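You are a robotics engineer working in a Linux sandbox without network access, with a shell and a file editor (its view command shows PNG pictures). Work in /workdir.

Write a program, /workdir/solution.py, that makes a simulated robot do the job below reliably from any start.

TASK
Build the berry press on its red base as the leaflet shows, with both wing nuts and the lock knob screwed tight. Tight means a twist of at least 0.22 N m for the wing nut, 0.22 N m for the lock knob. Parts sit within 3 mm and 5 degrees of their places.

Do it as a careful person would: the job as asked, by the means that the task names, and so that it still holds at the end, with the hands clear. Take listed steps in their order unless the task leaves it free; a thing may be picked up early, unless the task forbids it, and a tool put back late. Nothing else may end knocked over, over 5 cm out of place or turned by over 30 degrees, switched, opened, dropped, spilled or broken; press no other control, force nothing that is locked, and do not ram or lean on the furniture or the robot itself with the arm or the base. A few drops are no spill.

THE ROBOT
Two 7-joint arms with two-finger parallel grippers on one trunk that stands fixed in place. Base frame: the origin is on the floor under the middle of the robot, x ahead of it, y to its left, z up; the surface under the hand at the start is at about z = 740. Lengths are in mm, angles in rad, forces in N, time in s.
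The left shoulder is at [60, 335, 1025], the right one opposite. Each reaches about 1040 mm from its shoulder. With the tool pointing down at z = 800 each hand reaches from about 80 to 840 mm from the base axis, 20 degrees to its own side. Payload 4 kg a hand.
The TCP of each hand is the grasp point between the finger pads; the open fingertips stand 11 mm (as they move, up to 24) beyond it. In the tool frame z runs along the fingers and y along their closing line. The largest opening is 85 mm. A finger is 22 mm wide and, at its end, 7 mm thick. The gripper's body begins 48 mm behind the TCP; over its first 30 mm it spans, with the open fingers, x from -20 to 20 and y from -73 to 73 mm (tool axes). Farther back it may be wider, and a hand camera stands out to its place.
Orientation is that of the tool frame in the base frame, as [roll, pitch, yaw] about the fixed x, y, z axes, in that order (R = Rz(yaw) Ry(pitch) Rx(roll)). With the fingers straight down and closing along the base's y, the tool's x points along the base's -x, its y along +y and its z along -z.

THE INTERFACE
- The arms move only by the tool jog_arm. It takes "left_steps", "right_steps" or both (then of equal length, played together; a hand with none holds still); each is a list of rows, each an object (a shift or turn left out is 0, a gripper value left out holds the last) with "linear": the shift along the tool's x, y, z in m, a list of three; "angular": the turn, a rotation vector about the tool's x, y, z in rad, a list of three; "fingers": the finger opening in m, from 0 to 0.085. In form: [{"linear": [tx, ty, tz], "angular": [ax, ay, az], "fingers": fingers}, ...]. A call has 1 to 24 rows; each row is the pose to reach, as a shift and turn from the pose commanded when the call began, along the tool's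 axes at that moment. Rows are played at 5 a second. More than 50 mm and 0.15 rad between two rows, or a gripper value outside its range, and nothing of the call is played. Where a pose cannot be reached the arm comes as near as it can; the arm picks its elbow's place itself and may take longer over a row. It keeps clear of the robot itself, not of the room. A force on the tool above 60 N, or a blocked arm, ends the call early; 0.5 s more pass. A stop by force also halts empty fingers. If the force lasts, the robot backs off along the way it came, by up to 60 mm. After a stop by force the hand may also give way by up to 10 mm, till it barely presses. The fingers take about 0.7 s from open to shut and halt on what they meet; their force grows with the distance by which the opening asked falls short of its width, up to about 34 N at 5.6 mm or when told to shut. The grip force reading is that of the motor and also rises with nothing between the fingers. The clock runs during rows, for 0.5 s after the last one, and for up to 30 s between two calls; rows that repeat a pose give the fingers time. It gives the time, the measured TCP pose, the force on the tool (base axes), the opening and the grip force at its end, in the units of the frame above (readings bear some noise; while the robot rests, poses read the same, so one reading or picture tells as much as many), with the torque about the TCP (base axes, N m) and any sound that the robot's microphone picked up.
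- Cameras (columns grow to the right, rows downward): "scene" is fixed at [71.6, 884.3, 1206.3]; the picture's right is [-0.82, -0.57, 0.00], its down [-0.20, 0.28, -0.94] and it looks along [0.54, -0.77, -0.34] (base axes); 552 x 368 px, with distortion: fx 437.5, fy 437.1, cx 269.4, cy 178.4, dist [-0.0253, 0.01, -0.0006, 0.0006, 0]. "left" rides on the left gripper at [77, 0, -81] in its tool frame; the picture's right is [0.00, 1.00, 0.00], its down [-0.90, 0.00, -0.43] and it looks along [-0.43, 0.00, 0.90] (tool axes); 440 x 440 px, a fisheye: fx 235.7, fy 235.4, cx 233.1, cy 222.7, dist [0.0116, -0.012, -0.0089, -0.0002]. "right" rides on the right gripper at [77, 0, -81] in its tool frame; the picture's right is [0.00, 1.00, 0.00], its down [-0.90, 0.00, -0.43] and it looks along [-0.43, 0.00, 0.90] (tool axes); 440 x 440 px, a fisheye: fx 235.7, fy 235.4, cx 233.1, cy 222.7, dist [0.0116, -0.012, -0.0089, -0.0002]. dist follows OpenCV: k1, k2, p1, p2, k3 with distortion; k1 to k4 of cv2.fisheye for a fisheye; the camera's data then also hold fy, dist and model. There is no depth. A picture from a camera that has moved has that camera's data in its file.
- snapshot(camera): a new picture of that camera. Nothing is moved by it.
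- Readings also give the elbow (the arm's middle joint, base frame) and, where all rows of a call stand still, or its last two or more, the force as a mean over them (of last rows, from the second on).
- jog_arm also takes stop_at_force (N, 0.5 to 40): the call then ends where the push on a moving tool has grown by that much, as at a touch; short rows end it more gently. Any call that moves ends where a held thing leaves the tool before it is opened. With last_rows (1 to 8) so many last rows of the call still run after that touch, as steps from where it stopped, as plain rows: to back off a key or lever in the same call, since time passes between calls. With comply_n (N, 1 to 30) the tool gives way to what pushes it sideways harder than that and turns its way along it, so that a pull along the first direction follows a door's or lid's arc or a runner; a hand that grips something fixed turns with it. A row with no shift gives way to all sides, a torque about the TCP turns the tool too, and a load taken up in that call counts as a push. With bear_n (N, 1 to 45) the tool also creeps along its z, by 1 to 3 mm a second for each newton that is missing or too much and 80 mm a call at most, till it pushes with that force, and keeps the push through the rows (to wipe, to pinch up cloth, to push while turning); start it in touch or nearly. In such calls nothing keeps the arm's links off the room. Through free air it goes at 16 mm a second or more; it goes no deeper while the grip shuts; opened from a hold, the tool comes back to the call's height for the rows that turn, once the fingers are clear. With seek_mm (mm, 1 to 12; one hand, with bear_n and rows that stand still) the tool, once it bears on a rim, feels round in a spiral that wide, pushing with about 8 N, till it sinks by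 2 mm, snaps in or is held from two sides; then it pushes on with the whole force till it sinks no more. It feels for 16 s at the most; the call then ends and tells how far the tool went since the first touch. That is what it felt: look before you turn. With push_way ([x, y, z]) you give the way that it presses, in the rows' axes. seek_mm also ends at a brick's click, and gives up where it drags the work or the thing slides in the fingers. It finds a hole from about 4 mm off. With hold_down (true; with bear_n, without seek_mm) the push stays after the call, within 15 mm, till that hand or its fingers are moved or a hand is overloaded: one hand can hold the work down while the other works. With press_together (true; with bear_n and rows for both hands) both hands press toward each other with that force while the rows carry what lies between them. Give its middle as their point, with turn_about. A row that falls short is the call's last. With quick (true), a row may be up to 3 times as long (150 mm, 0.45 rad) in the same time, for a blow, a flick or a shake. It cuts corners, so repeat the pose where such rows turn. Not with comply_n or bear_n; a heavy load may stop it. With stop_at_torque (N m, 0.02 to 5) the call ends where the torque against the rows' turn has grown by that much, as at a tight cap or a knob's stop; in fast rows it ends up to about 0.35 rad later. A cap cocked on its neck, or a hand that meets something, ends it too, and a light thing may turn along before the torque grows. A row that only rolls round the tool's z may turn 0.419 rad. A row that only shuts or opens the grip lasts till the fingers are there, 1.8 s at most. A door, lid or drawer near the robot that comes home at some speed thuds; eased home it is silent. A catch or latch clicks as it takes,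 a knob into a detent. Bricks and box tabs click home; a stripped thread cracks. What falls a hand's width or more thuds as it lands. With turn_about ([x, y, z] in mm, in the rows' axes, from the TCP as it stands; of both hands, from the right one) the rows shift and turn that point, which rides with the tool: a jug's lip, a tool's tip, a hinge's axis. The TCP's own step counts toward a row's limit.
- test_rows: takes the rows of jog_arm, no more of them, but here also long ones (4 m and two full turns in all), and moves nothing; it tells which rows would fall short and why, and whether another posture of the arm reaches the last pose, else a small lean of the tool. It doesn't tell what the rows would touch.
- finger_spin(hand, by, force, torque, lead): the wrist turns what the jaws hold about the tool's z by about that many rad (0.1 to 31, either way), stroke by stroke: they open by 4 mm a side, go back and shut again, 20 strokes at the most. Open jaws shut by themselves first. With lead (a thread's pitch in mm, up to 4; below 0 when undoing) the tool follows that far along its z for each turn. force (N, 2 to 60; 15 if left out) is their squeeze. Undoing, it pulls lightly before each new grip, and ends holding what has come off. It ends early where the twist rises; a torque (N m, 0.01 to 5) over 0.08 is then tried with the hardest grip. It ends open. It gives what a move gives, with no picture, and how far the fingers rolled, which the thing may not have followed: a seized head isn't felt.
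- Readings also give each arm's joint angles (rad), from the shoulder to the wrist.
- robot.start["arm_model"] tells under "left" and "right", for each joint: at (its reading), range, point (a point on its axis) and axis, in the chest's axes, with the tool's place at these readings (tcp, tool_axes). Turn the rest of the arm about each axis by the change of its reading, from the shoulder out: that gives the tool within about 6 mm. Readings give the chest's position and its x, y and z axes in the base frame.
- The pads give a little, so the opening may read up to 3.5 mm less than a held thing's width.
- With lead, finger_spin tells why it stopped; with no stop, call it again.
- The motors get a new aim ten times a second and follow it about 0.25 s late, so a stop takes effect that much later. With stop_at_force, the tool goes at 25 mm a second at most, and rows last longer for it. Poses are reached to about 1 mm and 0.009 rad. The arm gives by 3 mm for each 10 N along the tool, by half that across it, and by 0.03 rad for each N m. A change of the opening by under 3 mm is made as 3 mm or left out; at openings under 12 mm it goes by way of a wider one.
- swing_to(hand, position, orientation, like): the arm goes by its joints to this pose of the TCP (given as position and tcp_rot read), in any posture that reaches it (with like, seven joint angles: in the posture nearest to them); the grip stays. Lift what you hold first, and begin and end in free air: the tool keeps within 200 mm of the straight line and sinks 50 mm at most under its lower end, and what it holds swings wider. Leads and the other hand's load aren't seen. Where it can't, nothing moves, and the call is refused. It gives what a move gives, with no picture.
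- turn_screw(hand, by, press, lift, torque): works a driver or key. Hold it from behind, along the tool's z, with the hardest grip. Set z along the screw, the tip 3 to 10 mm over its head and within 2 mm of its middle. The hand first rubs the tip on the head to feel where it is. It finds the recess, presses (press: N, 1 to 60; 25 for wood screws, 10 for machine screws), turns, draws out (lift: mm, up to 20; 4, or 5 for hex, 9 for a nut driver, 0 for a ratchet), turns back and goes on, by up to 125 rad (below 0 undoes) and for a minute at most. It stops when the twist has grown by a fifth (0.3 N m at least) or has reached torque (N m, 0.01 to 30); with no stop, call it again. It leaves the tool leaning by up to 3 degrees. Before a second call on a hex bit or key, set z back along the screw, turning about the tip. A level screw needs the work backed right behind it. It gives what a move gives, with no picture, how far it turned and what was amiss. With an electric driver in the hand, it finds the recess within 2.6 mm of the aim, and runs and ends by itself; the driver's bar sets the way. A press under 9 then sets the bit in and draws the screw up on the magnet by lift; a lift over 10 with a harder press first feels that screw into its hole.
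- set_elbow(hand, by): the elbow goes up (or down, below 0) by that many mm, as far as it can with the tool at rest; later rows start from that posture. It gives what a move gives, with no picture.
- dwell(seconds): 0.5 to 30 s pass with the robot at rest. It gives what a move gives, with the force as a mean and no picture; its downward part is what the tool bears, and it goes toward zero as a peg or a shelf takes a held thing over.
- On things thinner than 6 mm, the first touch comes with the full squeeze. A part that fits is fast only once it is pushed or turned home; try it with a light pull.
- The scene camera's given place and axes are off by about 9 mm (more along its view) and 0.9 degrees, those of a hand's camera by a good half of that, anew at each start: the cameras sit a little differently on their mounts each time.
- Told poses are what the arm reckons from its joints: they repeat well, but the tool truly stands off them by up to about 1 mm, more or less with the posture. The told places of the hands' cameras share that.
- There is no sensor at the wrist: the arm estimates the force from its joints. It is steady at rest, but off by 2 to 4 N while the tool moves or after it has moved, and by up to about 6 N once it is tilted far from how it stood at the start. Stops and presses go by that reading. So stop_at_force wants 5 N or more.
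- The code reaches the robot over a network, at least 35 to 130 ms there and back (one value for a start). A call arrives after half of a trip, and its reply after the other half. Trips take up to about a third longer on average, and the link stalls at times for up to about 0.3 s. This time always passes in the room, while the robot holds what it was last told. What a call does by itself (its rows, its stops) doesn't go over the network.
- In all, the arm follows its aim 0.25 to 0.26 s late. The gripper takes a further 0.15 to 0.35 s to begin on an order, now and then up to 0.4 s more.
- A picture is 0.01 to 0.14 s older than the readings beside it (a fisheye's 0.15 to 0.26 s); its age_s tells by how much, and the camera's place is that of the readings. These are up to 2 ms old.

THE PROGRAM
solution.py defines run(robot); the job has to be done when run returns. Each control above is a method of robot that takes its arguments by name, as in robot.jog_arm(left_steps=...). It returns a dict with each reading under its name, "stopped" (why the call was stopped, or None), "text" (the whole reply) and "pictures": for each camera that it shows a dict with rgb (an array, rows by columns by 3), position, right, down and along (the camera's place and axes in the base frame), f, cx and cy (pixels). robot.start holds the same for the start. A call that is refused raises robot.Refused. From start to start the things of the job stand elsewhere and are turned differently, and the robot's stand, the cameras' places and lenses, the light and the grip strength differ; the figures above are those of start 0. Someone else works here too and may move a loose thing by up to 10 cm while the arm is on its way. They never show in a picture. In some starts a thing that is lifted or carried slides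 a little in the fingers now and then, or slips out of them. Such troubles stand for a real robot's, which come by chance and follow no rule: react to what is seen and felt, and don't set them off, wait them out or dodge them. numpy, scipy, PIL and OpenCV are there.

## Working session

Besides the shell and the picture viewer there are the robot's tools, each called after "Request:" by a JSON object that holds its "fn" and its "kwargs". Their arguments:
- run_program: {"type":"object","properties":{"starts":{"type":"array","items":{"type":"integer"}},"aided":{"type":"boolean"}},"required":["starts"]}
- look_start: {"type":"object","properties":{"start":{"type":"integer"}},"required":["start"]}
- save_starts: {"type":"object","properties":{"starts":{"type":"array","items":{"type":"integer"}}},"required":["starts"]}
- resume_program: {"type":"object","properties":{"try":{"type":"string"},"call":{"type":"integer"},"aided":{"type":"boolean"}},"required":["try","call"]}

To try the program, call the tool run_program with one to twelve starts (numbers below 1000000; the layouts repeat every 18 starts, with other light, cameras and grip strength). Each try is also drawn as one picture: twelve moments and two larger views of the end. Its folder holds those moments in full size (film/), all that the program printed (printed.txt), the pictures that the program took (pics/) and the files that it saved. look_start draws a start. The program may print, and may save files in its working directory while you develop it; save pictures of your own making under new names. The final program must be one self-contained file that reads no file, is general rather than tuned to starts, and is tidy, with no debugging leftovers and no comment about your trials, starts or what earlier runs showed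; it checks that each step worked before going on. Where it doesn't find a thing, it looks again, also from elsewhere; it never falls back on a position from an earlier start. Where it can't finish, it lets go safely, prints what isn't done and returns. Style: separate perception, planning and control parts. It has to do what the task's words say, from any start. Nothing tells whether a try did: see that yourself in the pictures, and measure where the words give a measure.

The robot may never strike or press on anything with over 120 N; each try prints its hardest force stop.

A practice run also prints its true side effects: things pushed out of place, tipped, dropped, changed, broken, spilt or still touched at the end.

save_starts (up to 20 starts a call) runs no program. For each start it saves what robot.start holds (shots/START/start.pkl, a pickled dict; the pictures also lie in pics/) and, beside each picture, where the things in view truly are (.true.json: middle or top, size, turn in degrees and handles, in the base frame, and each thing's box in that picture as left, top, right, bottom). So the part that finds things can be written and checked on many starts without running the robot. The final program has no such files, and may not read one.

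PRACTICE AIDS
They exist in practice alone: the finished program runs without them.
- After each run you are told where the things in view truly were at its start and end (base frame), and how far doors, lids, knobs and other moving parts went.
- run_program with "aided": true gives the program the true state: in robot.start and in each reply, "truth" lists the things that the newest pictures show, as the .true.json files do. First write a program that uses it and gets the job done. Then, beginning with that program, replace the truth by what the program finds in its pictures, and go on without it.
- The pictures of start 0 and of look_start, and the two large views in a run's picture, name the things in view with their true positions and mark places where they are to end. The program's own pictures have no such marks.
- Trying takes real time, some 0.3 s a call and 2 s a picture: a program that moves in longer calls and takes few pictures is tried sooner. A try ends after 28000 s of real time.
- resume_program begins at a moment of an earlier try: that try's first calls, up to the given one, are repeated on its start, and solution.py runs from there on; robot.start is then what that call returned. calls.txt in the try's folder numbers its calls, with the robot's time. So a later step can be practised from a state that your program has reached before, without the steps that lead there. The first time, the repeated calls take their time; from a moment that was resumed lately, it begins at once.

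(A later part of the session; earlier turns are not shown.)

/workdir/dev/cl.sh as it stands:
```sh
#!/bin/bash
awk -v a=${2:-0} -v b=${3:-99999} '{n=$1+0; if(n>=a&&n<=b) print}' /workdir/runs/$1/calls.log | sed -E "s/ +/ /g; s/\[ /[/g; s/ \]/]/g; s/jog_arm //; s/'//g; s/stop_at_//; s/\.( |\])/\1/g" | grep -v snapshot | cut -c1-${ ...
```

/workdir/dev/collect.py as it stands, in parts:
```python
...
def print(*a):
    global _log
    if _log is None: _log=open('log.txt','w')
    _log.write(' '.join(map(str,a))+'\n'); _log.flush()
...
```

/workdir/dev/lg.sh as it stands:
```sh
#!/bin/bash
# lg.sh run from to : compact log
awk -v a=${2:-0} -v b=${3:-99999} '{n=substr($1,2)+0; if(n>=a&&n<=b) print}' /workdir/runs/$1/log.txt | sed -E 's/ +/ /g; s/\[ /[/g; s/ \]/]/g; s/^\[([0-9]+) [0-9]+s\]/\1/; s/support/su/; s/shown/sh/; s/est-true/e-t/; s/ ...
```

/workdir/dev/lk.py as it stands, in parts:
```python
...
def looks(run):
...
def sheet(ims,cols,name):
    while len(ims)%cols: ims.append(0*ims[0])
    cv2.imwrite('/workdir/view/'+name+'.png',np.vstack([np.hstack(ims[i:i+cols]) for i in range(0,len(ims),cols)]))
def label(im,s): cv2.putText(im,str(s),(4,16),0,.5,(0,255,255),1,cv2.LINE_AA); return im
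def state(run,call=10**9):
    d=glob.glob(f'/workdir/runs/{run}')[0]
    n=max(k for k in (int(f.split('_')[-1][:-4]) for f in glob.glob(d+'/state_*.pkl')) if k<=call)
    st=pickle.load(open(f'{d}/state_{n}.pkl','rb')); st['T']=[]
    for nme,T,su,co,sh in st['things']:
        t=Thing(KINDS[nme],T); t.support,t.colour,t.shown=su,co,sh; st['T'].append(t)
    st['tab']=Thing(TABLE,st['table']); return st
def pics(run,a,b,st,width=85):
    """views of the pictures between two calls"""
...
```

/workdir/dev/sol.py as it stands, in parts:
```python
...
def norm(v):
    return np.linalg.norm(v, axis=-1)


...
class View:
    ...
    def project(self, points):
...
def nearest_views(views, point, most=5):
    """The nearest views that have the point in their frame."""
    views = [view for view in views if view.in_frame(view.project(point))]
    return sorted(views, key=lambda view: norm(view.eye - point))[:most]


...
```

```bash
cd /workdir; cat src/d_planning.py | tail -n +401
```

```text
    def free(self, ways, rise, arms, skip=(), slide=np.zeros(3), margin=1.0):
        """Those ways that an arm reaches and in which the hand touches nothing, be it open and drawing back,
        or shut, sliding and rising; cheapest first."""
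        found = []
        for arm in arms:
            posture, strain = self.reachable(arm, ways.tool, [backed(ways.tool, STAND_OFF), shifted(ways.tool, slide + rise * Z)])
            found.append(dict(ways.__dict__, arm=np.full(len(ways), arm), posture=posture,
                              cost=ways.cost + strain + 0.3 * arm.parked))
        ways = Ways(**{name: np.concatenate([part[name] for part in found]) for name in found[0]}).cheapest_first()
        moves = [(0, Z * 0), (None, Z * 0), (25, Z * 0), (50, Z * 0), (STAND_OFF, Z * 0), (None, slide + Z * 18), (None, slide + Z * 40)]
        moves += [(None, slide * share) for share in (0.5, 1) if slide.any()]
        for back, shift in moves:
            if len(ways):
                tools = shifted(backed(ways.tool, back or 0), shift)
                gap = self.hand_gap(tools, ways.width if back is None else ways.opening, skip)
                ways.cost = ways.cost + np.where(gap > (2.5 if back else margin), 0.7 * ramp(gap, 6, 1) ** 2, np.inf)
                ways = ways.cheapest_first()
        return ways

    def way_out(self, thing):
        """The shortest level slide (often none) after which a thing can be lifted, or None."""
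        skin = carry(thing.pose, thing.kind.skin)
        sunk = min(self.gap(skin[None] + Z * 3, 0.0, [thing])[0], 0)
        slides = [heading(angle) * far for far in (20, 40, 65, 95, 130) for angle in np.arange(16) * np.pi / 8]
        for slide in [np.zeros(3)] + slides:
            shifts = np.vstack([np.linspace(0, 1, 7)[1:, None] * slide + Z * 3, slide + Z * np.array([[8], [14], [22], [32], [45], [60]])])
            gaps = self.gap(skin + shifts[:, None], 0.0, [thing])
            if gaps.min() > max(sunk, -2) - 1.5 and (not slide.any() or gaps[6:].min() > 3):
                return slide
        return None

    def spots(self, kind, near, drop=0):
        """Free places on the table, or a little over it, where a thing can be let go for a new grasp; their costs,
        and the rise from there."""
        grid = carry(self.table.pose, lattice(np.arange(-300, 200, 25), np.arange(-500, 501, 25), [0]))
        free = np.min([thing.gap(grid + Z * z, 0.0, 250) for thing in self.things for z in (4, 45)], axis=0)
        edge = carry(inverse(self.table.pose), grid)[:, 0] + TABLE_HALF[0]
        extent = max(norm(kind.corners[:, :2]).max(), 0.7 * kind.radius)
        far = np.min([norm((grid - arm.chain.shoulder)[:, :2]) for arm in self.arms], axis=0)
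        costs = 2 * ramp(free - extent, 100, 15) + 2 * ramp(far, 540, 740) + 2 * ramp(far, 420, 300) \
            + ramp(edge - extent, 70, 20) + norm(grid - near) / 500
        costs[(free < extent + 15) | (edge < extent + 20)] = np.inf
        places, prices = [], []
        for _ in range(7):
            spot, cost = grid[costs.argmin()], costs.min()
            costs[norm(grid - spot) < 110] = np.inf
            for rest in kind.rests:
                for yaw in np.arange(1 if kind.round and abs(rest[2, 2]) > 0.99 else 12) * np.pi / 6:
                    places.append(pose(spot + Z * drop, Z * yaw) @ rest)
                    prices.append(cost + 2.5 * np.arccos(rest[2, 2]) ** 2)
        return np.array(places), np.array(prices), LIFT

    def best_pick(self, thing, places, costs, rise):
        """The best way to take a thing so that it can be put at one of the places, or None."""
        kind, slide, best = thing.kind, self.way_out(thing), None
        for shallower in (0, 2, 4) if slide is not None else ():
            if best and best.cost < min(costs) + 3 + shallower:
                break
            grasps = grasps_of(kind).drawn_back(shallower)
            picks = self.ways(kind, thing.pose[None], [norm(slide) / 20], grasps, LIFT, self.arms, [thing], slide)
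            order = list(dict.fromkeys(picks.grasp))
            for batch in (order[first:first + 16] for first in range(0, len(order), 16)):
                some = picks[np.isin(picks.grasp, batch)]
                if best and best.cost < some.cost[0] + min(costs) + 1:
                    break
                arms = [arm for arm in self.arms if arm in some.arm]
                puts = self.ways(kind, places, costs, grasps.only(batch), rise, arms, [thing], margin=2.5)
                match = (some.grasp[:, None] == np.array(batch)[puts.grasp]) & (some.arm[:, None] == puts.arm)
                some.cost = some.cost + np.where(match, puts.cost, np.inf).min(1, initial=np.inf)
                some = some.cheapest_first()
                if some and (not best or some.cost[0] < best.cost):
                    best = some[0]
                    best.thing, best.slide = thing, slide
        return best

    def grasp_costs(self, thing, poses, slide=np.zeros(3)):
        """What the easiest of a sample of grasps would cost with the thing at each of some poses; HOPELESS where none is free."""
        grasps = grasps_of(thing.kind).drawn_back(1.5)
        sample = np.random.RandomState(0).permutation(len(grasps.poses))[:480 // len(turns_of(thing.kind))]
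        skins = carry(poses, thing.kind.skin) + slide
        lifts = np.min([self.gap(skins + Z * up, 0.0, [thing]) for up in (12, 25, 45)], axis=0) > 0
        costs = np.full(len(poses), HOPELESS)
        if lifts.any():
            ways = self.ways(thing.kind, poses[lifts], np.zeros(len(poses)), grasps.only(sample), LIFT, self.arms, [thing], slide)
            np.minimum.at(costs, np.nonzero(lifts)[0][ways.place], ways.cost)
        return costs

    def hemmed_in(self, thing, base):
        """Whether a part that lies near the base could not be taken once the parts before it are in."""
        if norm((thing.middle - base.pose[:3, 3])[:2]) > 250:
            return False
        later = copy.copy(self)
        earlier = [kind for kind in (STAVE, HOOP, CROSSBAR) if kind is STAVE or PARTS.index(kind) < PARTS.index(thing.kind)]
        later.things = [other for other in self.things if other.kind not in PARTS]
        later.things += [Thing(kind, seat) for kind in earlier for seat in seats_of(kind, base)]
        slide = later.way_out(thing)
        return slide is None or later.grasp_costs(thing, thing.pose[None], slide)[0] == HOPELESS

    def awkward(self, thing, T):
        """How badly a thing would lie at this pose: far off, hemmed in, near the table's edge, or where it was pushed from."""
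        skin, middle = carry(T, thing.kind.skin[::4]), carry(T, thing.kind.middle)
        far = min(norm((middle - arm.chain.shoulder)[:2]) for arm in self.arms)
        edge = (TABLE_HALF - abs(carry(inverse(self.table.pose), skin)[:, :2])).min()
        hemmed = sum(ramp(other.gap(skin, 0.0, 90).mean(), 90, 0) * min(other.kind.high[2] / 100, 1) for other in self.without(thing))
        again = sum(ramp(norm(middle - spot), 40, 10) for spot in self.shoved_from)
        return 4 * ramp(far, 600, 900) + 3 * hemmed + 4 * ramp(edge, 70, 10) + 2 * again

    def shoves(self, thing):
        """Pushes along the table that meet nothing: (price, contact, slide, fingers' opening, the thing's pose afterwards)."""
        skin, runs = carry(thing.pose, thing.kind.skin) - thing.middle, np.arange(10, 121, 10)
        sunk = min(self.gap(skin[None] + thing.middle + 3 * Z, 0.0, [thing])[0], 0)
        for way in circle(1, 0, 16):
            side = np.cross(Z, way)
            broad = np.ptp(skin @ side)
            for offset in (0, 0.33 * broad, -0.33 * broad)[:3 if broad > 60 and not (thing.kind.round and abs(thing.pose[2, 2]) > 0.9) else 1]:
                rears = [(skin @ way)[abs(skin @ side - offset - shift) < 7].min(initial=0) for shift in (-7, 7)]
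                contact = thing.middle * [1, 1, 0] + side * offset + way * min(rears)
                poses = pushed(thing, contact, way, runs)
                free = self.gap(carry(poses, thing.kind.skin) + 3 * Z, 0.0, [thing]) > sunk - 1.5
                ends = np.arange(np.cumprod(free).sum())[:0:-2]
                if len(ends):
                    costs = ndimage.convolve1d(self.grasp_costs(thing, poses[ends]), [0.2, 0.6, 0.2])
                    prices = costs + [self.awkward(thing, T) for T in poses[ends]] + runs[ends] / 120 + np.ptp(rears) / 10
                    end = ends[prices.argmin()]
                    opening = 0 if offset or broad < 35 else 14 if broad < 80 else 40
                    yield prices.min(), contact, way * runs[end], opening, poses[end]

    def best_shove(self, thing):
        """The best way to push a thing along the table with the fingertips to where it is easier to take, or None."""
        best = None
        for price, contact, slide, opening, end in sorted(self.shoves(thing), key=lambda shove: shove[0]):
            if best and best.cost < price + 1:
                break
            slide = slide + 8 * unit(slide)
            ways = self.free(self.behind(thing, contact, unit(slide), opening), LIFT, self.arms, [thing], slide)
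            if ways and (not best or ways.cost[0] / 2 + price < best.cost):
                best = ways[0]
                best.cost, best.thing, best.slide, best.end = best.cost / 2 + price, thing, slide, end
        return best

    def behind(self, thing, contact, way, opening):
        """Ways to put the fingertips on the table just behind the spot at which a thing is to be pushed."""
        tools = np.array([aimed(Z * 0, out * np.sin(tilt) - Z * np.cos(tilt), out * flip) for out in circle(1, 0, 12)
                          for tilt in (0.01, 0.35, 0.6, 0.85) for flip in (1, -1)])
        balls, rows = gripper_balls(opening), []
        tools = backed(tools, fingertip(opening))
        tools = shifted(tools, Z * (TABLE_Z + 2.5 - (carry(tools, balls[:, :3])[..., 2] - balls[:, 3]).min(1))[:, None])
        left = np.ones(len(tools), bool)
        for gap in (13, 19, 26, 34):
            there = shifted(tools, contact - way * gap)
            points = np.concatenate([carry(backed(there, back), balls[:, :3]) for back in (0, 15)], 1)
            clear = thing.gap(points.reshape(-1, 3), np.tile(balls[:, 3], 2 * len(tools)), 5).reshape(len(tools), -1).min(1) > 3
            rows += [(T, gap / 30 + abs(T[:3, 1] @ way) * (opening > 0) + 1 + T[2, 2]) for T in there[clear & left]]
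            left &= ~clear
        return Ways(tool=np.reshape([T for T, _ in rows], (-1, 4, 4)), cost=np.array([cost for _, cost in rows]),
                    width=np.full(len(rows), opening), opening=np.full(len(rows), opening))

    def best_twist(self, thing, centre, twist):
        """The most upright way to have the fingers round a nut or knob in which the hand can go through its strokes.
        The tool's axis passes through the centre."""
        rows = [(aimed(centre, out * np.sin(tilt) - Z * np.cos(tilt), out) @ pose(Z * (depth - fingertip(twist.opening)), Z * roll),
                 8 * tilt + (twist.depths[0] - depth) / 4)
                for out in circle(1, 0, 16) for tilt in np.radians(np.arange(0, 31, 3)) for roll in twist.rolls for depth in twist.depths]
        tools, costs = map(np.array, zip(*rows))
        widths = np.full(len(rows), twist.opening)
        ways = self.free(Ways(tool=tools, cost=costs, width=widths, opening=widths), 10, self.arms, [thing])
        ways.cost = ways.cost + 0.5 * ways.posture[:, 6] ** 2
        ways = ways.cheapest_first()
        for way in (ways[k] for k in range(len(ways))):
            path = twist.rehearsal(way.tool, centre)
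            if way.arm.chain.stretch(path).max() < LONGEST_REACH - 5 and self.hand_gap(path, twist.opening, [thing]).min() > 2:
                postures = way.arm.chain.track(way.posture, path)
                if postures is not None and way.arm.chain.slack(postures) > 0.25:
                    return way
        return None

    def lack(self, arm, tools, height):
        """How far hand and load are short of a height over the table."""
        low = carry(tools, np.vstack([gripper_balls(85)[::7, :3], arm.load_points]))[..., 2].min(1)
        return np.maximum(TABLE_Z + height - low, 0)

    def hoisted(self, arm, tools, height):
        """The poses raised to a height, and drawn in where that is out of reach."""
        tools = shifted(tools, Z * self.lack(arm, tools, height)[:, None])
        wrist = backed(tools, WRIST_TO_TCP)[:, :3, 3] - arm.chain.shoulder
        over = norm(wrist[:, :2]) - np.sqrt(np.maximum(LONGEST_REACH ** 2 - wrist[:, 2] ** 2, 0))
        return shifted(tools, -unit(wrist * [1, 1, 0]) * np.maximum(over, 0)[:, None])

    def vias(self, arm, posture, height, fold, tuck):
        """Postures from the arm's own to another; between them it is tucked in by a share, and raised to a height."""
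        vias = np.linspace(arm.posture, posture, 4)
        vias[:, 1:4] += tuck * (self.homes[arm][1][1:4] - vias[:, 1:4])
        for _ in range(2):
            tools = arm.chain.forward(vias)[0]
            angle = self.lack(arm, tools, height) / norm((tools[:, :3, 3] - arm.chain.shoulder)[:, :2])
            vias = vias + np.outer(angle, [0, -1 - fold, 0, fold, 0, 0, 0])
        return np.vstack([arm.posture, np.clip(vias, arm.chain.low + 0.1, arm.chain.high - 0.1), posture])

    def risk(self, arm, path, width):
        """A price, in rows, for how near hand and load come to anything on a path."""
        tools = stepped([arm.pose, *path], STEP / 2, TURN / 2)
        tools = np.concatenate([[arm.pose], tools])
        gaps, beyond = self.hand_gap(tools, width, cap=30), 0
        if arm.load:
            load = carry(tools, arm.load_points)
            gaps = np.minimum(gaps, self.gap(load, 0.0, cap=30))
            beyond = (abs(carry(inverse(self.table.pose), load.mean(1))[:, :2]) > TABLE_HALF - 30).any(1).sum()
        needed = [min(gaps[end], 4) - 1.5 + 6 * ramp(norm((tools - tools[end])[:, :3, 3]), 30, 130) for end in (0, -1)]
        if (gaps < np.minimum(*needed)).any():
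            return np.inf
        return 6 * (ramp(gaps, 30, 0) ** 2).sum() + beyond

    def arm_is_free(self, arm, postures, tools):
        gaps = self.arm_gap(arm, postures, tools)
        return gaps.min() > min(gaps[0] - 8, 0)

    def follows(self, arm, posture, tools):
        """The postures of the arm along a path, or None where it would fall short or strike something."""
        postures = arm.chain.track(posture, np.array(tools))
        return postures if postures is not None and self.arm_is_free(arm, postures, np.array(tools)) else None

    def route(self, arm, goal, posture, onward, width):
        """A free way to the goal from which the arm can follow the onward poses; None if there is none.
        It is a path to jog or, where that ends in a poor posture, stops (pose, posture) to swing through."""
        chain, onward = arm.chain, stepped([goal, *onward], STEP, TURN) if len(onward) else []
        options, strains = (part[0] for part in chain.postures(goal[None]))
        posture = options[(norm(options - posture) + np.where(np.isfinite(strains), 0, 1)).argmin()]
        for _ in range(4):
            posture = chain.nearer(posture, goal, 0.7)[0]
        arc = chain.arc([arm.posture, posture], arm.pose, goal)[1]
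        lines = [[arm.pose, *self.hoisted(arm, arc, height), goal] for height in TRAVEL_HEIGHTS]
        path, drift = self.best_jog(arm, lines + [[arm.pose, goal]] * int(norm(turn_between(arm.pose, goal)) < 1), posture, onward, width)
        if drift < 170:
            return path, []
        swings = [self.vias(arm, posture, height, fold, 0) for height in TRAVEL_HEIGHTS for fold in (0, 0.7)]
        swings += [self.vias(arm, posture, height, 0.7, tuck) for height in TRAVEL_HEIGHTS[3::2] for tuck in (0.5, 1)]
        arcs = [chain.arc(vias, arm.pose, goal) for vias in swings]
        other, drift = self.best_jog(arm, [tools for _, tools in arcs], posture, onward, width)
        if drift < 170:
            return other, []
        if self.follows(arm, posture, [goal, *onward]) is not None:
            prices = [len(tools) + self.risk(arm, tools, width) if self.arm_is_free(arm, postures, tools) else np.inf
                      for postures, tools in arcs]
            if np.isfinite(min(prices)):
                vias = swings[np.argmin(prices)]
                vias = vias[1:-1][(norm(np.diff(vias, axis=0)) > 0.05)[:-1]]
                return [], [*zip(chain.forward(vias)[0], vias), (goal, posture)]
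        return next(((path, []) for path in (path, other) if path is not None), None)

    def way_to_the_open(self, arm, width):
        """A path to jog toward the free air before the arm's shoulder, from where routes are easier; None if there is none."""
        down = turned(arm.pose, unit(np.cross(arm.pose[:3, 2], -Z)) * np.arccos(np.clip(-arm.pose[2, 2], -1, 1)), arm.pose[:3, 3])
        for share, righted in ((1, 1), (1, 0.5), (1, 0), (0.5, 0.5), (0.5, 0), (0.25, 0)):
            goal = shifted(blend(arm.pose, down, righted), share * (arm.chain.shoulder + [380, 0, 90] - arm.pose[:3, 3]))
            lines = [[arm.pose, shifted(arm.pose, Z * up), goal] for up in (0, 80, 160)]
            path = self.best_jog(arm, lines, arm.posture, [], width)[0]
            if path is not None:
                return path
        return None

    def best_jog(self, arm, lines, posture, onward, width):
        """The cheapest of the lines that the arm can follow, and how far its elbow ends from where the posture has it."""
        paths = [stepped(line, STEP, TURN) for line in lines]
        prices = [len(path) + self.risk(arm, path, width) for path in paths]
        for k in np.argsort(prices)[:min(np.isfinite(prices).sum(), 3)]:
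            postures = self.follows(arm, arm.posture, [arm.pose, *paths[k], *onward])
            if postures is not None:
                there, wanted = arm.chain.elbows(np.array([postures[len(paths[k])], posture]))
                cramped = arm.chain.slack(postures[len(paths[k]):]) < min(arm.chain.slack(posture) - 0.1, 0.15)
                return paths[k], norm(there - wanted) * (len(paths[k]) > 5) + 200 * cramped
        return None, np.inf

    def vantage(self, arms, eyes, aims, costs, width=85):
        """The best way to bring a hand's camera to one of the eyes, looking along its aim; or None."""
        rolls = [heading(k * np.pi / 4 + 0.01) for k in range(8)]
        tools = np.array([aimed(eye, aim, roll) for eye, aim in zip(eyes, aims) for roll in rolls]) @ inverse(CAMERA)
        best = None
        for arm in arms:
            posture, strain = self.reachable(arm, tools)
            effort = 0.25 * abs(posture - arm.posture)[:, 4:].max(1) + arm.parked
            ways = Ways(tool=tools, posture=posture, eye=np.repeat(eyes, len(rolls), 0), arm=np.full(len(tools), arm),
                        cost=np.repeat(costs, len(rolls)) + strain + effort).cheapest_first()[:60]
            if len(ways):
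                ways = ways[self.hand_gap(ways.tool, width, cap=20) > 15]
            if len(ways) and (best is None or ways.cost[0] < best.cost):
                best = ways[0]
        return best

    def overhead(self, arms, eye):
        """A way to look down from the eye, or a little outward if that is out of reach."""
        out = unit((eye - min((arm.chain.shoulder for arm in arms), key=lambda shoulder: norm(shoulder - eye))) * [1, 1, 0])
        slants = np.array([-0.1, 0.05, 0.2, 0.35, 0.5])
        return self.vantage(arms, [eye] * len(slants), out * slants[:, None] - Z, 4 * abs(slants))

    def viewpoint(self, arms, target, distance, used, skip=(), width=85):
        """A way to look at a target from a side that differs from the eyes used so far."""
        sides = np.vstack([circle(np.sin(slant), np.cos(slant), 8, slant) for slant in (0.25, 0.6, 0.95)])
        eyes = target + distance * sides
        spots = target + circle(12, 3, 6)
        hidden = [np.mean([thing.hides(spots, eye) for thing in self.without(*skip)], axis=1).max() for eye in eyes]
        known = sum(6 * ramp(norm(sides - unit(eye - target)), 0.8, 0.3) for eye in used)
        return self.vantage(arms, eyes, -sides, 8 * np.array(hidden) + known, width)
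```

```bash
cd /workdir; dev/lg.sh 016_start2006 | grep -v "^[0-9]* *\(look\|travel\|route\)" | cut -c1-150 | sed -n 1,140p | grep -n -i "drop\|mishap\|stuck\|plunger" | head -40; cat dev/wrap.py | head -80
```

```text
25:142 DROP sleeve at [672.1 -150.6 902.6]
26:145 MISHAP halted on the way (dropped)
48:232 MISHAP the sleeve does not go in
59:262 FETCH plunger at [920 -238.2 804] right tilt 36 w 31 cost 0.8 direct True slide [0 0 0]
62:278 DROP plunger at [886.8 -164.8 995.4]
63:281 MISHAP halted on the way (dropped)
65:292 missing {'plunger': 1, 'wing nut': 1}
66:292 SEARCH EVERYWHERE plunger
67:324 missing {'plunger': 1, 'wing nut': 1}
69:333 missing {'plunger': 1, 'wing nut': 1}
71:344 missing {'plunger': 1, 'lock knob': 1, 'wing nut': 1}
73:353 missing {'plunger': 1, 'lock knob': 1, 'wing nut': 1}
75:363 missing {'plunger': 1, 'lock knob': 1}
76:363 SEARCH EVERYWHERE plunger
80:404 MISHAP no free route
81:404 missing {'plunger': 1}
82:404 SEARCH EVERYWHERE plunger
84:405 MISHAP no free route
86:406 MISHAP no free route
88:407 MISHAP no free route
90:408 MISHAP no free route
92:409 MISHAP no free route
94:410 MISHAP no free route
95:425 missing {'plunger': 1, 'lock knob': 1, 'stave': 4}
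97:434 missing {'plunger': 1, 'lock knob': 1, 'stave': 4}
99:445 missing {'plunger': 1, 'lock knob': 1, 'stave': 3}
101:454 missing {'plunger': 1, 'lock knob': 1, 'stave': 3}
103:464 missing {'plunger': 1, 'lock knob': 1, 'stave': 3}
104:464 SEARCH EVERYWHERE plunger
105:496 missing {'plunger': 1, 'stave': 1}
107:505 missing {'plunger': 1, 'stave': 1}
109:515 missing {'plunger': 1, 'stave': 1}
111:524 missing {'plunger': 1, 'stave': 1}
113:534 missing {'plunger': 1, 'stave': 1}
114:534 SEARCH EVERYWHERE plunger
115:567 missing {'plunger': 1, 'stave': 1}
117:576 missing {'plunger': 1, 'stave': 1}
119:587 missing {'plunger': 1, 'stave': 1}
121:596 missing {'plunger': 1}
123:606 missing {'plunger': 1}


# ---------------- dev wrapper (never in the final program) ----------------
import os, pickle, time, traceback, warnings, glob
warnings.simplefilter('ignore')
np.set_printoptions(suppress=True, precision=1, linewidth=250)
START = int(os.getcwd().split('start')[1].split('_')[0]) if 'start' in os.getcwd() else -1
KINDS = {k.name: k for k in [*STOCK, LEAFLET, TABLE]}
NAMES = {'base':'base','stave':'stave','hoop':'hoop','sleeve':'sleeve','plunger':'plunger','crossbar':'crossbar','nut':'wing nut','handle':'handle','knob':'lock knob','rack':'rack','rest':'rest'}
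class D: n = 0; t = 0; truth = []; job = None; looks = []; depth = 0; resume = None; all_truth = {}; t0 = time.process_time()
def log(*a):
    with open('log.txt', 'a') as f: print(f'[{D.n} {D.t:.0f}s]', *a, file=f)
def tilt(T): return round(np.degrees(np.arccos(np.clip(-T[2, 2], -1, 1))))
def vs(thing):
    c = [t for t in D.truth if NAMES.get(t['name'].split()[-1]) == thing.kind.name]
    if not c: return 'no truth'
    t = min(c, key=lambda t: norm(t['centre'] - thing.middle))
    yaw = np.degrees(np.arctan2(thing.pose[1, 0], thing.pose[0, 0]))
    return f"est-true {thing.middle - t['centre']} tilt {np.degrees(np.arccos(np.clip(thing.pose[2,2],-1,1))):.0f}/{t['tilt']} yaw {yaw:.0f}/{t['yaw']:.0f}"
class Proxy:
    def __init__(s, robot): s.r = robot; s.Refused = robot.Refused; s.start = robot.start
    def __getattr__(s, name):
        def call(**kw):
            reply = getattr(s.r, name)(**kw)
            D.n += 1; D.t = reply.get('time_s', D.t); D.reply = reply
            if reply.get('truth'): D.truth = reply['truth']
            side = kw.get('hand') or ('left' if 'left_steps' in kw else 'right' if 'right_steps' in kw else None)
            with open('calls.log', 'a') as f:
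                opts = {k: (np.round(v, 2).tolist() if not isinstance(v, (str, bool)) else v) for k, v in kw.items() if 'steps' not in k and k not in ('like', 'orientation')}
                more = ''
                if side:
                    g = lambda k: np.array(reply[f'{side}_{k}'])
                    more = f"{side[0]} {len(kw.get(side + '_steps', []))} p{g('position')} F{g('contact_force')} M{g('moment').tolist()} w{g('gripper_width')}/{g('grasp_force')} q7 {g('joint angles')[6]}"
                print(D.n, f'{D.t:.1f}', name, opts or '', more, (reply.get('stopped') or '')[:110], file=f)
            return reply
        return call
def things_state(things): return [(t.kind.name, t.pose.copy(), t.support, t.colour, t.shown) for t in things]
def save_state(job, name):
    st = dict(call=D.n, start={k: v for k, v in job.arms[0].robot.start.items() if k != 'truth'}, table=job.room.table.pose, things=things_state(job.room.things),
              fitted=[job.room.things.index(t) for t in job.fitted if t in job.room.things], tight=[job.room.things.index(t) for t in job.tight], views=[t.views[:3] if t not in job.fitted else [] for t in job.room.things],
              arms=[(a.mount, a.gain, a.parked, None, a.load and (a.load.kind.name, a.load.held, a.load.width, a.load.opening)) for a in job.arms])
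    st['views'] = [[v.__dict__ for v in vs_] for vs_ in st['views']]
    pickle.dump(st, open(f'state_{D.n}.pkl', 'wb')); log('STATE', name, f'cpu {time.process_time() - D.t0:.0f}')
def load_state(robot, st):
    now = robot.start; robot.start = st['start']; job = Job(robot); D.n = st['call']
    job.room.table.pose = st['table']
    for (n, T, su, co, sh), views in zip(st['things'], st['views']):
        t = Thing(KINDS[n], T); t.support, t.colour, t.shown = su, co, sh; job.room.things.append(t)
        for d in views: v = View.__new__(View); v.__dict__.update(d); t.views.append(v)
    job.fitted.extend(job.room.things[k] for k in st['fitted']); job.tight.extend(job.room.things[k] for k in st['tight'])
    for a, (m, g, p, aim, load) in zip(job.arms, st['arms']):
        a.mount, a.gain, a.parked = m, g, p
        a.load = load and Load(KINDS[load[0]], *load[1:]); a.rest()
    return job
def after(cls, name, say):
    old = getattr(cls, name)
    def new(*a, **k):
        r = old(*a, **k); m = say(r, *a, **k)
        if m: log(m)
        return r
    setattr(cls, name, new)
def before(cls, name, say):
    old = getattr(cls, name)
    def new(*a, **k):
        m = say(*a, **k)
        if m: log(m)
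        return old(*a, **k)
    setattr(cls, name, new)
def keep_look(view, arm):
    arm.rest()
    d = {k: v for k, v in view.__dict__.items()}
    d['rgb'] = cv2.imencode('.png', view.rgb)[1]
    pickle.dump(dict(call=D.n, view=d, side=arm.side, tool=arm.pose, things=things_state(D.job.room.things), truth=D.truth,
                     load=arm.load and (arm.load.kind.name, arm.load.held, arm.load.width)), open('looks.pkl', 'ab'))
after(Arm, 'look', keep_look)
before(Mishap, '__init__', lambda s, m: 'MISHAP ' + m)
before(Job, 'fetch', lambda s, p: f'FETCH {p.thing.kind.name} at {p.thing.middle} {p.arm.side} tilt {tilt(p.tool)} w {p.width} cost {p.cost:.1f} direct {getattr(p, "direct", None)} slide {p.slide}')
after(Job, 'confirm', lambda r, s, arm, t: f' confirm moved {norm(carry(r, t.middle) - t.middle):.1f} turn {np.degrees(norm(turn_between(np.eye(4), r))):.1f} {vs(t)}')
_fih = fit_in_hand
def fit_in_hand(kind, T, tool, *a, **k):
```

```bash
cd /workdir; cat > dev/d1.py <<'E'
from lk import *
import sys
run=sys.argv[1]; a,b=int(sys.argv[2]),int(sys.argv[3]); at=np.array(eval(sys.argv[4]),float)
st=state(run,a); vs=pics(run,a,b,st)
vs=nearest_views(vs,at,6); ims=[]
for v in vs:
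    p=v.project(at).astype(int); im=cv2.copyMakeBorder(v.rgb[...,::-1],70,70,70,70,0)[p[1]:p[1]+140,p[0]:p[0]+140]
    ims.append(label(cv2.resize(im,None,fx=2.5,fy=2.5,interpolation=cv2.INTER_CUBIC),v.n))
sheet(ims,3,sys.argv[5] if len(sys.argv)>5 else 'a')
E
for r in 2002 2006 2008 2009 2011; do echo == $r; grep -n "DROP\|STUCK" runs/016_start$r/log.txt | cut -c1-120; tail -25 runs/016_start$r/printed.txt | head -3 | cut -c1-200; ls runs/016_start$r | grep -v state | tr '\n' ' '; done; cat dev/data.py | head -30
```

```text
== 2002
38:[207 430s] DROP sleeve at [ 661.7 -326.1 1001.5]
54:[269 530s] DROP plunger at [ 555.6 -484.4  945. ]
88:[497 943s] STUCK a plunger is nowhere to be seen
92:[513 968s] DROP crossbar at [ 449.2 -269.7  981.3]
189:[1331 2687s] STUCK a crossbar could not be fitted
STUCK a plunger is nowhere to be seen
STUCK a crossbar could not be fitted
DROP sleeve at [ 661.7 -326.1 1001 | halted on way (dropped) | DROP plunger at [ 555.6 -484.4  94 | halted on way (dropped) | DROP crossbar at [ 449.2 -269.7  9 | halted on way (dropped) | grasp of cr
calls.log calls.txt film film.png log.txt looks.pkl pics printed.txt solution.py == 2006
25:[142 259s] DROP sleeve at [ 672.1 -150.6  902.6]
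62:[278 549s] DROP plunger at [ 886.8 -164.8  995.4]
124:[606 1228s] STUCK a plunger is nowhere to be seen
128:[622 1255s] DROP crossbar at [ 759.1 -379.9 1023.2]
144:[685 1352s] DROP wing nut at [ 580.9 -147.4 1024.9]
197:[935 1742s] DROP lock knob at [ 653.1  474.6 1081.2]
225:[1131 2102s] STUCK a lock knob is nowhere to be seen
STUCK a plunger is nowhere to be seen
STUCK a lock knob is nowhere to be seen
DROP sleeve at [ 672.1 -150.6  902 | halted on way (dropped) | sleeve does not go in | DROP plunger at [ 886.8 -164.8  99 | halted on way (dropped) | no free route | no free route | no free route | no
calls.log calls.txt film film.png log.txt looks.pkl pics printed.txt solution.py == 2008
19:[116 192s] DROP plunger at [ 430.1 -832.6 1073.2]
67:[445 747s] STUCK a plunger is nowhere to be seen
81:[504 842s] DROP crossbar at [ 169.6 -735.4 1034.4]
151:[822 1335s] DROP handle at [ 576.6 -655.1  940.3]
286:[1340 2000s] STUCK a handle could not be fitted
290:[1356 2024s] DROP lock knob at [ 724.3 -211.7 1074.6]
320:[1555 2360s] STUCK a lock knob is nowhere to be seen
STUCK a plunger is nowhere to be seen
STUCK a handle could not be fitted
STUCK a lock knob is nowhere to be seen
calls.log calls.txt film film.png log.txt looks.pkl pics printed.txt solution.py == 2009
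6:[62 114s] DROP sleeve at [ 766.2 -339.3  945.6]
26:[165 274s] DROP plunger at [ 587.5 -523.  1064.8]
60:[405 731s] STUCK a plunger is nowhere to be seen
64:[421 756s] DROP crossbar at [ 418.2 -411.7 1050.8]
97:[637 1216s] STUCK a crossbar is nowhere to be seen
STUCK a plunger is nowhere to be seen
STUCK a crossbar is nowhere to be seen
DROP sleeve at [ 766.2 -339.3  945 | halted on way (dropped) | DROP plunger at [ 587.5 -523.  106 | halted on way (dropped) | DROP crossbar at [ 418.2 -411.7 10 | halted on way (dropped) | something i
calls.log calls.txt film film.png log.txt looks.pkl pics printed.txt solution.py == 2011
29:[141 220s] DROP plunger at [ 712.9 -440.2 1063.6]
63:[377 666s] STUCK a plunger is nowhere to be seen
85:[457 782s] DROP wing nut at [ 610.1 -476.1  854.3]
115:[579 957s] DROP lock knob at [685.7 351.  987.1]
165:[823 1404s] STUCK a lock knob could not be fitted
STUCK a plunger is nowhere to be seen
STUCK a lock knob could not be fitted
DROP plunger at [ 712.9 -440.2 106 | halted on way (dropped) | DROP wing nut at [ 610.1 -476.1  8 | halted on way (dropped) | handle did not come up | DROP lock knob at [685.7 351.  987 | halted on wa
calls.log calls.txt film film.png log.txt looks.pkl pics printed.txt solution.py import sys,pickle,glob,json,time; sys.path.insert(0,'/workdir/dev')
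import numpy as np
np.set_printoptions(suppress=True,precision=2,linewidth=200)
SURVEYS={int(d.split('start')[1]):d for d in glob.glob('/workdir/runs/00[45]_start*')}
NAMES={'base':'base','stave':'stave','hoop':'hoop','sleeve':'sleeve','plunger':'plunger','crossbar':'crossbar','nut':'wing nut','handle':'handle','knob':'lock knob','rack':'rack','rest':'rest'}
def truth(s):
    T={}
    for f in glob.glob(f'/workdir/shots/{s}/pics/*.true.json'):
        d=json.load(open(f))
        for t in (d if isinstance(d,list) else d.get('things',d)): T[(t['name'],tuple(t['centre']))]=t
    return [dict(t,kind=NAMES[t['name'].split()[-1]]) for t in T.values()]
def store(s): return pickle.load(open(SURVEYS[s]+'/store.pkl','rb'))
def start(s): return pickle.load(open(f'/workdir/shots/{s}/start.pkl','rb'))
def survey(s):
    import sol,os
    st=store(s); f=f'/workdir/dev/cache_mount{s}.pkl'
    if os.path.exists(f): M=pickle.load(open(f,'rb'))
    else:
        M={k:sol.calibrate_mount([x['pic'] for x in st if x['side']==k]) for k in('left','right')}; pickle.dump(M,open(f,'wb'))
    x,y,yaw=pickle.load(open(SURVEYS[s]+'/table.pkl','rb')); table=sol.pose([x,y,740],sol.Z*yaw); V=[]
    for x in st:
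        T=sol.pose(x['p'],x['R']); v=sol.View(x['pic'],sol.camera_pose(x['pic'],T,M[x['side']]),[(85,T)]); v.balance(table); v.name=x['name']; v.side=x['side']; V.append(v)
    return table,V
def overlay(view,things,centre=None,span=200,size=440,others=()):
    import sol,cv2
    if centre is None: M=np.eye(3)[:2]*size/440
    else:
        c=view.project(np.array(centre,float)); k=size/(span*235/np.linalg.norm(view.eye-centre)); M=np.array([[k,0,size/2-k*c[0]],[0,k,size/2-k*c[1]]])
    im=cv2.warpAffine(np.clip(view.rgb*view.gain,0,255).astype(np.uint8)[...,::-1],M,(size,size),flags=cv2.INTER_CUBIC)
    for i,t in enumerate(things):
```

```bash
cd /workdir; cat > dev/d2.py <<'E'
# truth of a kind over time, from the true.json files
from lk import *
import sys
run,kind=sys.argv[1:3]; d=glob.glob(f'/workdir/runs/{run}')[0]; last=None
for L in looks(run):
    for t in L['truth']:
        if kind in t['name']:
            k=(t['name'],tuple(np.round(t['centre'],-0)),t['tilt'],round(t['yaw']))
            if last is None or norm(np.array(k[1])-last[1])>2 or k[0]!=last[0] and 0: print(L['call'],k,t.get('size')); last=k
E
python3 dev/d2.py 016_start2006 plunger; python3 dev/d2.py 016_start2008 plunger;python3 dev/d2.py 016_start2011 plunger; python3 dev/d2.py 016_start2002 plunger; ls runs/016_start2006/pics | head; sed -n 30,60p dev/data.py
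```

```text
80 ('wooden plunger', (np.float64(919.0), np.float64(-238.0), np.float64(804.0)), 0, 157) [84.0, 84.0, 128.0]
74 ('wooden plunger', (np.float64(383.0), np.float64(-903.0), np.float64(804.0)), 0, -144) [84.0, 84.0, 128.0]
115 ('wooden plunger', (np.float64(383.0), np.float64(-903.0), np.float64(867.0)), 0, -144) [84.0, 84.0, 128.0]
450 ('wooden plunger', (np.float64(537.0), np.float64(-688.0), np.float64(769.0)), 103, -109) [84.0, 84.0, 128.0]
821 ('wooden plunger', (np.float64(536.0), np.float64(-693.0), np.float64(769.0)), 103, -113) [84.0, 84.0, 128.0]
840 ('wooden plunger', (np.float64(526.0), np.float64(-703.0), np.float64(769.0)), 103, -117) [84.0, 84.0, 128.0]
50 ('wooden plunger', (np.float64(768.0), np.float64(-458.0), np.float64(804.0)), 0, -84) [84.0, 84.0, 128.0]
140 ('wooden plunger', (np.float64(768.0), np.float64(-458.0), np.float64(867.0)), 0, -84) [84.0, 84.0, 128.0]
382 ('wooden plunger', (np.float64(722.0), np.float64(-565.0), np.float64(769.0)), 103, 55) [84.0, 84.0, 128.0]
110 ('wooden plunger', (np.float64(558.0), np.float64(-484.0), np.float64(804.0)), 0, -84) [84.0, 84.0, 128.0]
268 ('wooden plunger', (np.float64(558.0), np.float64(-484.0), np.float64(867.0)), 0, -84) [84.0, 84.0, 128.0]
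502 ('wooden plunger', (np.float64(448.0), np.float64(-459.0), np.float64(781.0)), 91, -74) [84.0, 84.0, 128.0]
000_left.json
000_left.png
000_right.json
000_right.png
000_scene.json
000_scene.png
008_left.json
008_left.png
011_left.json
011_left.png
    for i,t in enumerate(things):
        P,_,_=t.lines_in(view,others)
        if len(P):
            for p in view.project(sol.carry(t.pose,P))@M[:,:2].T+M[:,2]: cv2.circle(im,tuple(int(a*16) for a in p),14,[(0,255,0),(255,0,0),(255,0,255),(255,255,0)][i%4],-1,cv2.LINE_AA,4)
    return im
def world(s):
    import sol
    table,L,F=pickle.load(open(f'/workdir/dev/cache_world{s}.pkl','rb')); K={k.name:k for k in sol.STOCK}; out=[sol.Thing(sol.LEAFLET,L)]
    for n,T,sc in F: t=sol.Thing(K[n],T); t.support=sc; t.colour=t.shown=1; out.append(t)
    return table,out
```

```bash
cd /workdir; python3 dev/d1.py 016_start2008 116 200 "[537,-688,769]" a; python3 dev/d1.py 016_start2011 141 220 "[722,-565,769]" b; python3 dev/d1.py 016_start2002 269 330 "[448,-459,781]" c; python3 -c "
import cv2,numpy as np
cv2.imwrite('/workdir/view/a.png',np.vstack([cv2.imread('/workdir/view/%s.png'%n)[:350] for n in 'abc']))"
```

```text
(no output)
```

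View /workdir/view/a.png

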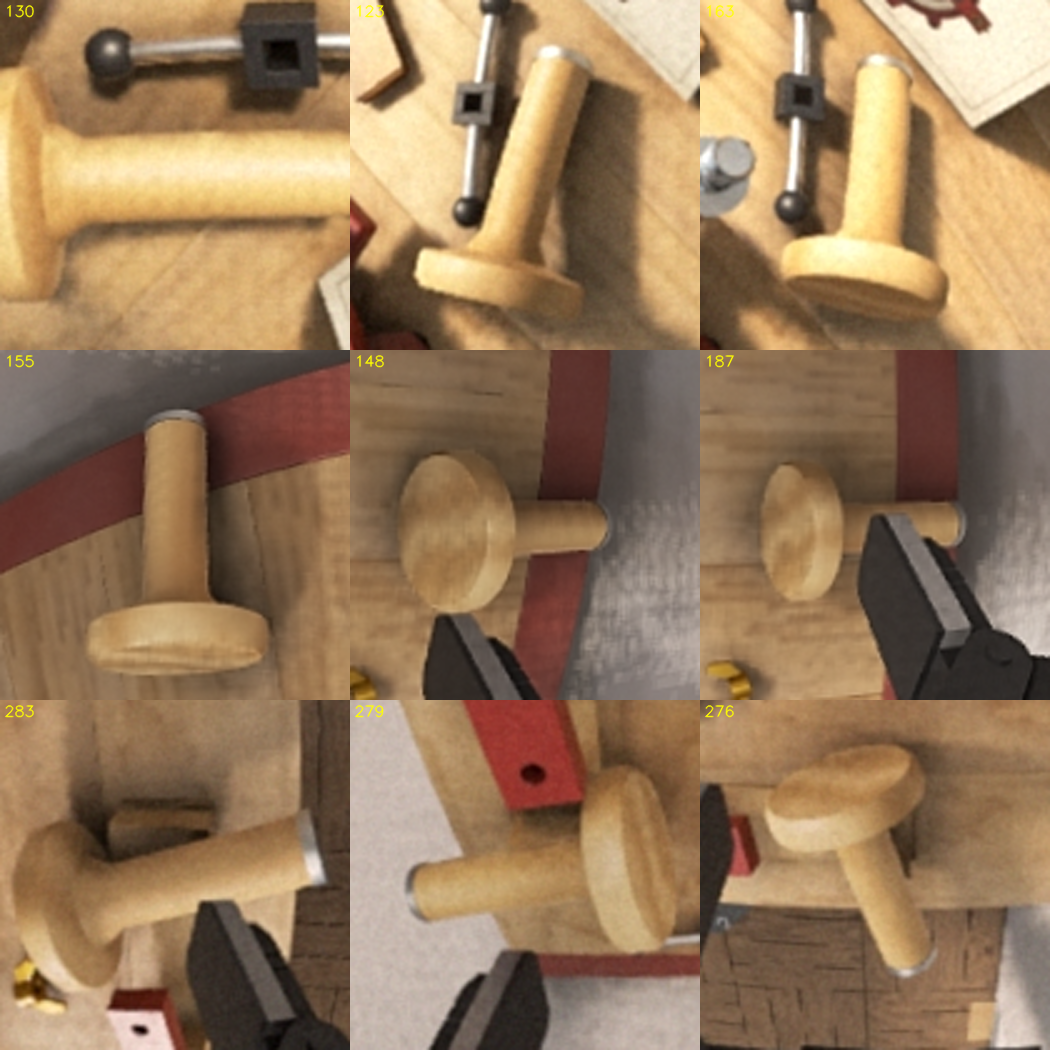

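```bash
cd /workdir; for r in 2002 2008 2009; do python3 dev/d2.py 016_start$r crossbar | sed 's/np.float64//g' | tail -5; done; python3 dev/d1.py 016_start2002 513 560 "[407,-287,761]" a; python3 dev/d1.py 016_start2009 421 470 "[463,-403,758]" b; dev/lg.sh 016_start2002 513 700 | cut -c1-150 | head -30; dev/lg.sh 016_start2008 504 700 | cut -c1-150 | head -30
```

```text
110 ('press crossbar', ((449.0), (-269.0), (792.0)), 9, -80) [242.0, 30.0, 99.0]
512 ('press crossbar', ((450.0), (-270.0), (856.0)), 10, -80) [242.0, 30.0, 99.0]
530 ('press crossbar', ((407.0), (-287.0), (761.0)), 127, -74) [242.0, 30.0, 99.0]
503 ('press crossbar', ((124.0), (-777.0), (818.0)), 90, -152) [242.0, 30.0, 99.0]
521 ('press crossbar', ((240.0), (-753.0), (755.0)), 90, -148) [242.0, 30.0, 99.0]
574 ('press crossbar', ((240.0), (-752.0), (817.0)), 90, -148) [242.0, 30.0, 99.0]
579 ('press crossbar', ((435.0), (-506.0), (1004.0)), 1, -43) [242.0, 30.0, 99.0]
585 ('press crossbar', ((437.0), (-506.0), (964.0)), 1, -43) [242.0, 30.0, 99.0]
51 ('press crossbar', ((415.0), (-413.0), (789.0)), 0, -93) [242.0, 30.0, 99.0]
420 ('press crossbar', ((414.0), (-413.0), (853.0)), 0, -93) [242.0, 30.0, 99.0]
438 ('press crossbar', ((460.0), (-403.0), (756.0)), 88, -98) [242.0, 30.0, 99.0]
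513 DROP crossbar at [449.2 -269.7 981.3]
516 MISHAP halted on the way (dropped)
517 SEARCH NEAR [450 -269.8 1024.3]
526 missing {'plunger': 1}
526 FETCH crossbar at [427.5 -275.9 798.2] right tilt 7 w 10 cost -0.6 direct True slide [0 0 0]
530 confirm moved 3.1 turn 3.0 e-t [21.8 12.6 39.6] tilt 13/127 yaw 106/-74
535 MISHAP the grasp of the crossbar failed
537 SEARCH NEAR [428.8 -274.4 800.6]
547 missing {'crossbar': 1, 'plunger': 1}
547 SEARCH EVERYWHERE crossbar
579 missing {'plunger': 1, 'stave': 1}
579 SEARCH NEAR [422.4 -278 797.2]
588 missing {'crossbar': 1, 'plunger': 1, 'stave': 1}
588 SEARCH EVERYWHERE crossbar
620 missing {'plunger': 1}
620 SEARCH NEAR [423.6 -278.8 799.4]
629 missing {'crossbar': 1, 'plunger': 1}
629 SEARCH EVERYWHERE crossbar
661 missing {'plunger': 1}
661 SEARCH NEAR [426.3 -270.1 798.7]
671 missing {'crossbar': 1, 'plunger': 1}
671 SEARCH EVERYWHERE crossbar
504 DROP crossbar at [169.6 -735.4 1034.4]
507 MISHAP halted on the way (dropped)
508 SEARCH NEAR [189.7 -716.2 1042.9]
517 missing {'plunger': 1, 'handle': 1}
517 FETCH crossbar at [240.3 -753.4 755] right tilt 30 w 14 cost 3.1 direct True slide [0 0 0]
521 confirm moved 0.1 turn 0.0 e-t [0.4 -0.3 -0] tilt 90/90 yaw 32/-148
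527 MISHAP the grasp of the crossbar failed
529 SEARCH NEAR [240.4 -753.3 755]
538 missing {'plunger': 1, 'handle': 1}
538 FETCH crossbar at [240.4 -753.5 755] right tilt 30 w 14 cost 3.7 direct True slide [0 0 0]
542 confirm moved 0.9 turn 0.1 e-t [1.2 -0.1 -0] tilt 90/90 yaw 32/-148
548 MISHAP the grasp of the crossbar failed
550 SEARCH NEAR [241.2 -753.1 755]
559 missing {'plunger': 1, 'handle': 1}
559 FETCH crossbar at [240.9 -753.1 755] right tilt 0 w 14 cost 4.9 direct True slide [0 0 0]
563 confirm moved 0.4 turn 0.0 e-t [-0.3 -0.4 -0] tilt 90/90 yaw 32/-148
574 in hand su 0.65 sh 0.69 moved [-1.6 0.6 -0.5] turn [0.1 0.4 0.1] e-t [-0.8 -0.1 0.4] tilt 90/90 yaw -148/-148
579 in hand su 0.67 sh 0.70 moved [0 0.1 0.1] turn [0 0.2 -0.1] e-t [0.2 -0.6 0.6] tilt 0/1 yaw -43/-43
579 press su 0.64 sh 0.03 moved [0.9 0.2 0.1] e-t [0.6 -0.5 0.1] tilt 0/0 yaw -43/-43
585 in hand su 0.62 sh 0.65 moved [-0.1 -0 0.1] turn [0.1 0.1 -0] e-t [0.1 -0.1 0.1] tilt 0/1 yaw -43/-43
585 release at [437.1 -506.1 964.1] tool tilt 89 F [-0.6 -5 -6.3]
591 on seat su 0.63 sh 0.93 views 1 misfit 0.23 moved [0.1 0.3 0.4] e-t [1.2 -0.1 0.9] tilt 1/0 yaw -43/-43
591 STATE crossbar cpu 142
591 FETCH wing nut at [193.6 -892.5 749.2] right tilt 0 w 43.6 cost 3.5 direct True slide [0 0 0]
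596 confirm moved 0.5 turn 1.4 e-t [0.1 0.6 0.2] tilt 90/90 yaw 169/169
606 in hand su 0.65 sh 0.96 moved [0.1 0.6 0] turn [0.3 -0.1 -0.1] e-t [-0.9 0.6 -0.1] tilt 90/90 yaw -11/169
614 in hand su 0.65 sh 0.96 moved [0.1 -0.1 0.2] turn [0 0.1 0.1] e-t [-0.3 0.8 0.3] tilt 0/0 yaw -65/115
614 press su 0.57 sh 0.18 moved [-1.7 1.2 0.9] no truth
619 in hand su 0.60 sh 0.78 moved [0.6 0 0.5] turn [0 -0.1 0] e-t [-1.1 1 0.1] tilt 0/4 yaw -66/114
619 release at [512.9 -578 967.1] tool tilt 90 F [-2 -5.2 -1.5]
```

```bash
cd /workdir; python3 -c "
import cv2,numpy as np
cv2.imwrite('/workdir/view/a.png',np.vstack([cv2.imread('/workdir/view/%s.png'%n)[:350] for n in 'ab']))"; dev/lg.sh 016_start2009 421 500 | cut -c1-150 | head -14; dev/cl.sh 016_start2008 520 528 150;  dev/cl.sh 016_start2008 564 572 150; dev/cl.sh 016_start2009 438 444 190
```

```text
421 DROP crossbar at [418.2 -411.7 1050.8]
424 MISHAP halted on the way (dropped)
425 SEARCH NEAR [435.4 -404.7 1048.9]
434 missing {'plunger': 1}
434 FETCH crossbar at [404.8 -418.6 755] right tilt 0 w 14 cost 5.2 direct True slide [0 0 0]
438 confirm moved 2.5 turn 0.1 e-t [-54.8 -13.2 -1] tilt 90/88 yaw -97/-98
440 MISHAP something is in the way at the crossbar
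442 SEARCH NEAR [405.2 -416.2 755]
451 missing {'crossbar': 1, 'plunger': 1}
451 SEARCH EVERYWHERE crossbar
483 missing {'crossbar': 1, 'plunger': 1}
483 SEARCH NEAR [674.8 -88.1 849]
493 missing {'crossbar': 1, 'plunger': 1}
493 SEARCH NEAR [704.7 190.4 755.8]
521 868.4 dwell {seconds: 0.5} 
522 869.9 r 1 p[258.4 -783.2 810.5] F[0.1 0 -0.8] M[0.08, -0.08, 0.11] w31.4/0.0 q7 0.265 
523 872.0 {force: 12} r 1 p[248.9 -767 778.1] F[1.9 -0.6 0.2] M[0.1, 0.16, 0.21] w31.4/0.1 q7 0.283 
524 873.1 {force: 12} r 3 p[247.3 -764.7 772.6] F[0.7 -1 -0.2] M[0.25, 0.01, 0.1] w31.4/0.0 q7 0.284 
525 874.5 r 2 p[247.3 -764.8 772.7] F[0.7 -1 0.1] M[0.24, -0.03, 0.05] w21.5/23.8 q7 0.284 
526 875.4 r 2 p[247.3 -764.8 772.7] F[0.7 -0.9 -0.1] M[0.21, 0.0, 0.06] w21.5/23.6 q7 0.284 
527 876.8 r 2 p[247.3 -764.7 772.7] F[0.5 -0.9 -0.2] M[0.23, -0.03, 0.08] w31.8/0.1 q7 0.284 
528 878.1 {force: 20} r 3 p[252 -772.8 790.4] F[2.2 0.9 -0.3] M[0.08, 0.27, 0.07] w31.8/0.0 q7 0.278 
564 929.9 r 1 p[241.4 -755.3 820.5] F[-0.4 -1 -0.1] M[0.18, -0.17, 0.07] w31.8/0.0 q7 0.354 
565 932.1 {force: 12} r 1 p[242.4 -755.3 782] F[0.2 -1.6 0.1] M[0.22, 0.06, -0.08] w31.8/0.2 q7 0.367 
566 933.3 {force: 12} r 3 p[241 -755.4 774.8] F[0.6 -0.1 0.3] M[0.08, 0.13, 0.02] w31.8/0.0 q7 0.379 
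567 934.8 r 2 p[241.4 -755.7 774.8] F[0.7 0.2 0.3] M[0.18, 0.02, -0.02] w22.9/24.1 q7 0.377 
568 935.8 r 2 p[241.7 -756 775.1] F[0.6 -1 0.1] M[-0.13, 0.1, -0.02] w13.7/23.3 q7 0.377 
569 936.7 r 2 p[241.6 -755.8 775.1] F[0.4 -1 0.4] M[-0.04, 0.01, -0.07] w13.7/23.5 q7 0.377 
570 938.0 {force: 25} r 4 p[241.6 -756.1 790.4] F[-0.2 -0.8 -4.6] M[0.06, -0.09, -0.03] w13.7/24.2 q7 0.363 
571 939.0 r 2 p[242 -755 838] F[-0.5 -0.2 -5.3] M[0.1, -0.12, -0.04] w13.7/23.1 q7 0.339 
572 940.0 dwell {seconds: 0.5} 
438 788.4 dwell {seconds: 0.5} 
439 789.2 r 1 p[402.3 -415.8 815.3] F[-1.1 -0.6 1.5] M[0.17, -0.17, 0.05] w32.0/0.0 q7 0.281 
440 791.6 {force: 12} r 1 p[402.3 -415.8 783.7] F[0.1 -1.5 2.1] M[0.32, 0.18, -0.09] w32.0/0.0 q7 0.293 stopped in row 1 (right hand): the force on the tool changed by as much as was asked; 
441 793.0 {force: 20} r 3 p[402.9 -415.7 804.2] F[0.6 -1 0.1] M[0.16, 0.21, -0.17] w32.0/0.1 q7 0.278 
442 794.0 r 2 p[402.1 -415.8 849.3] F[-0.5 -0.9 1] M[0.2, -0.09, 0.0] w32.0/0.0 q7 0.243 
443 795.8 r 3 p[423.1 -403.5 955.3] F[0 -0.7 -0.6] M[0.19, -0.04, -0.06] w85.1/0.0 q7 0.236 
444 796.9 dwell {seconds: 0.5} 
```

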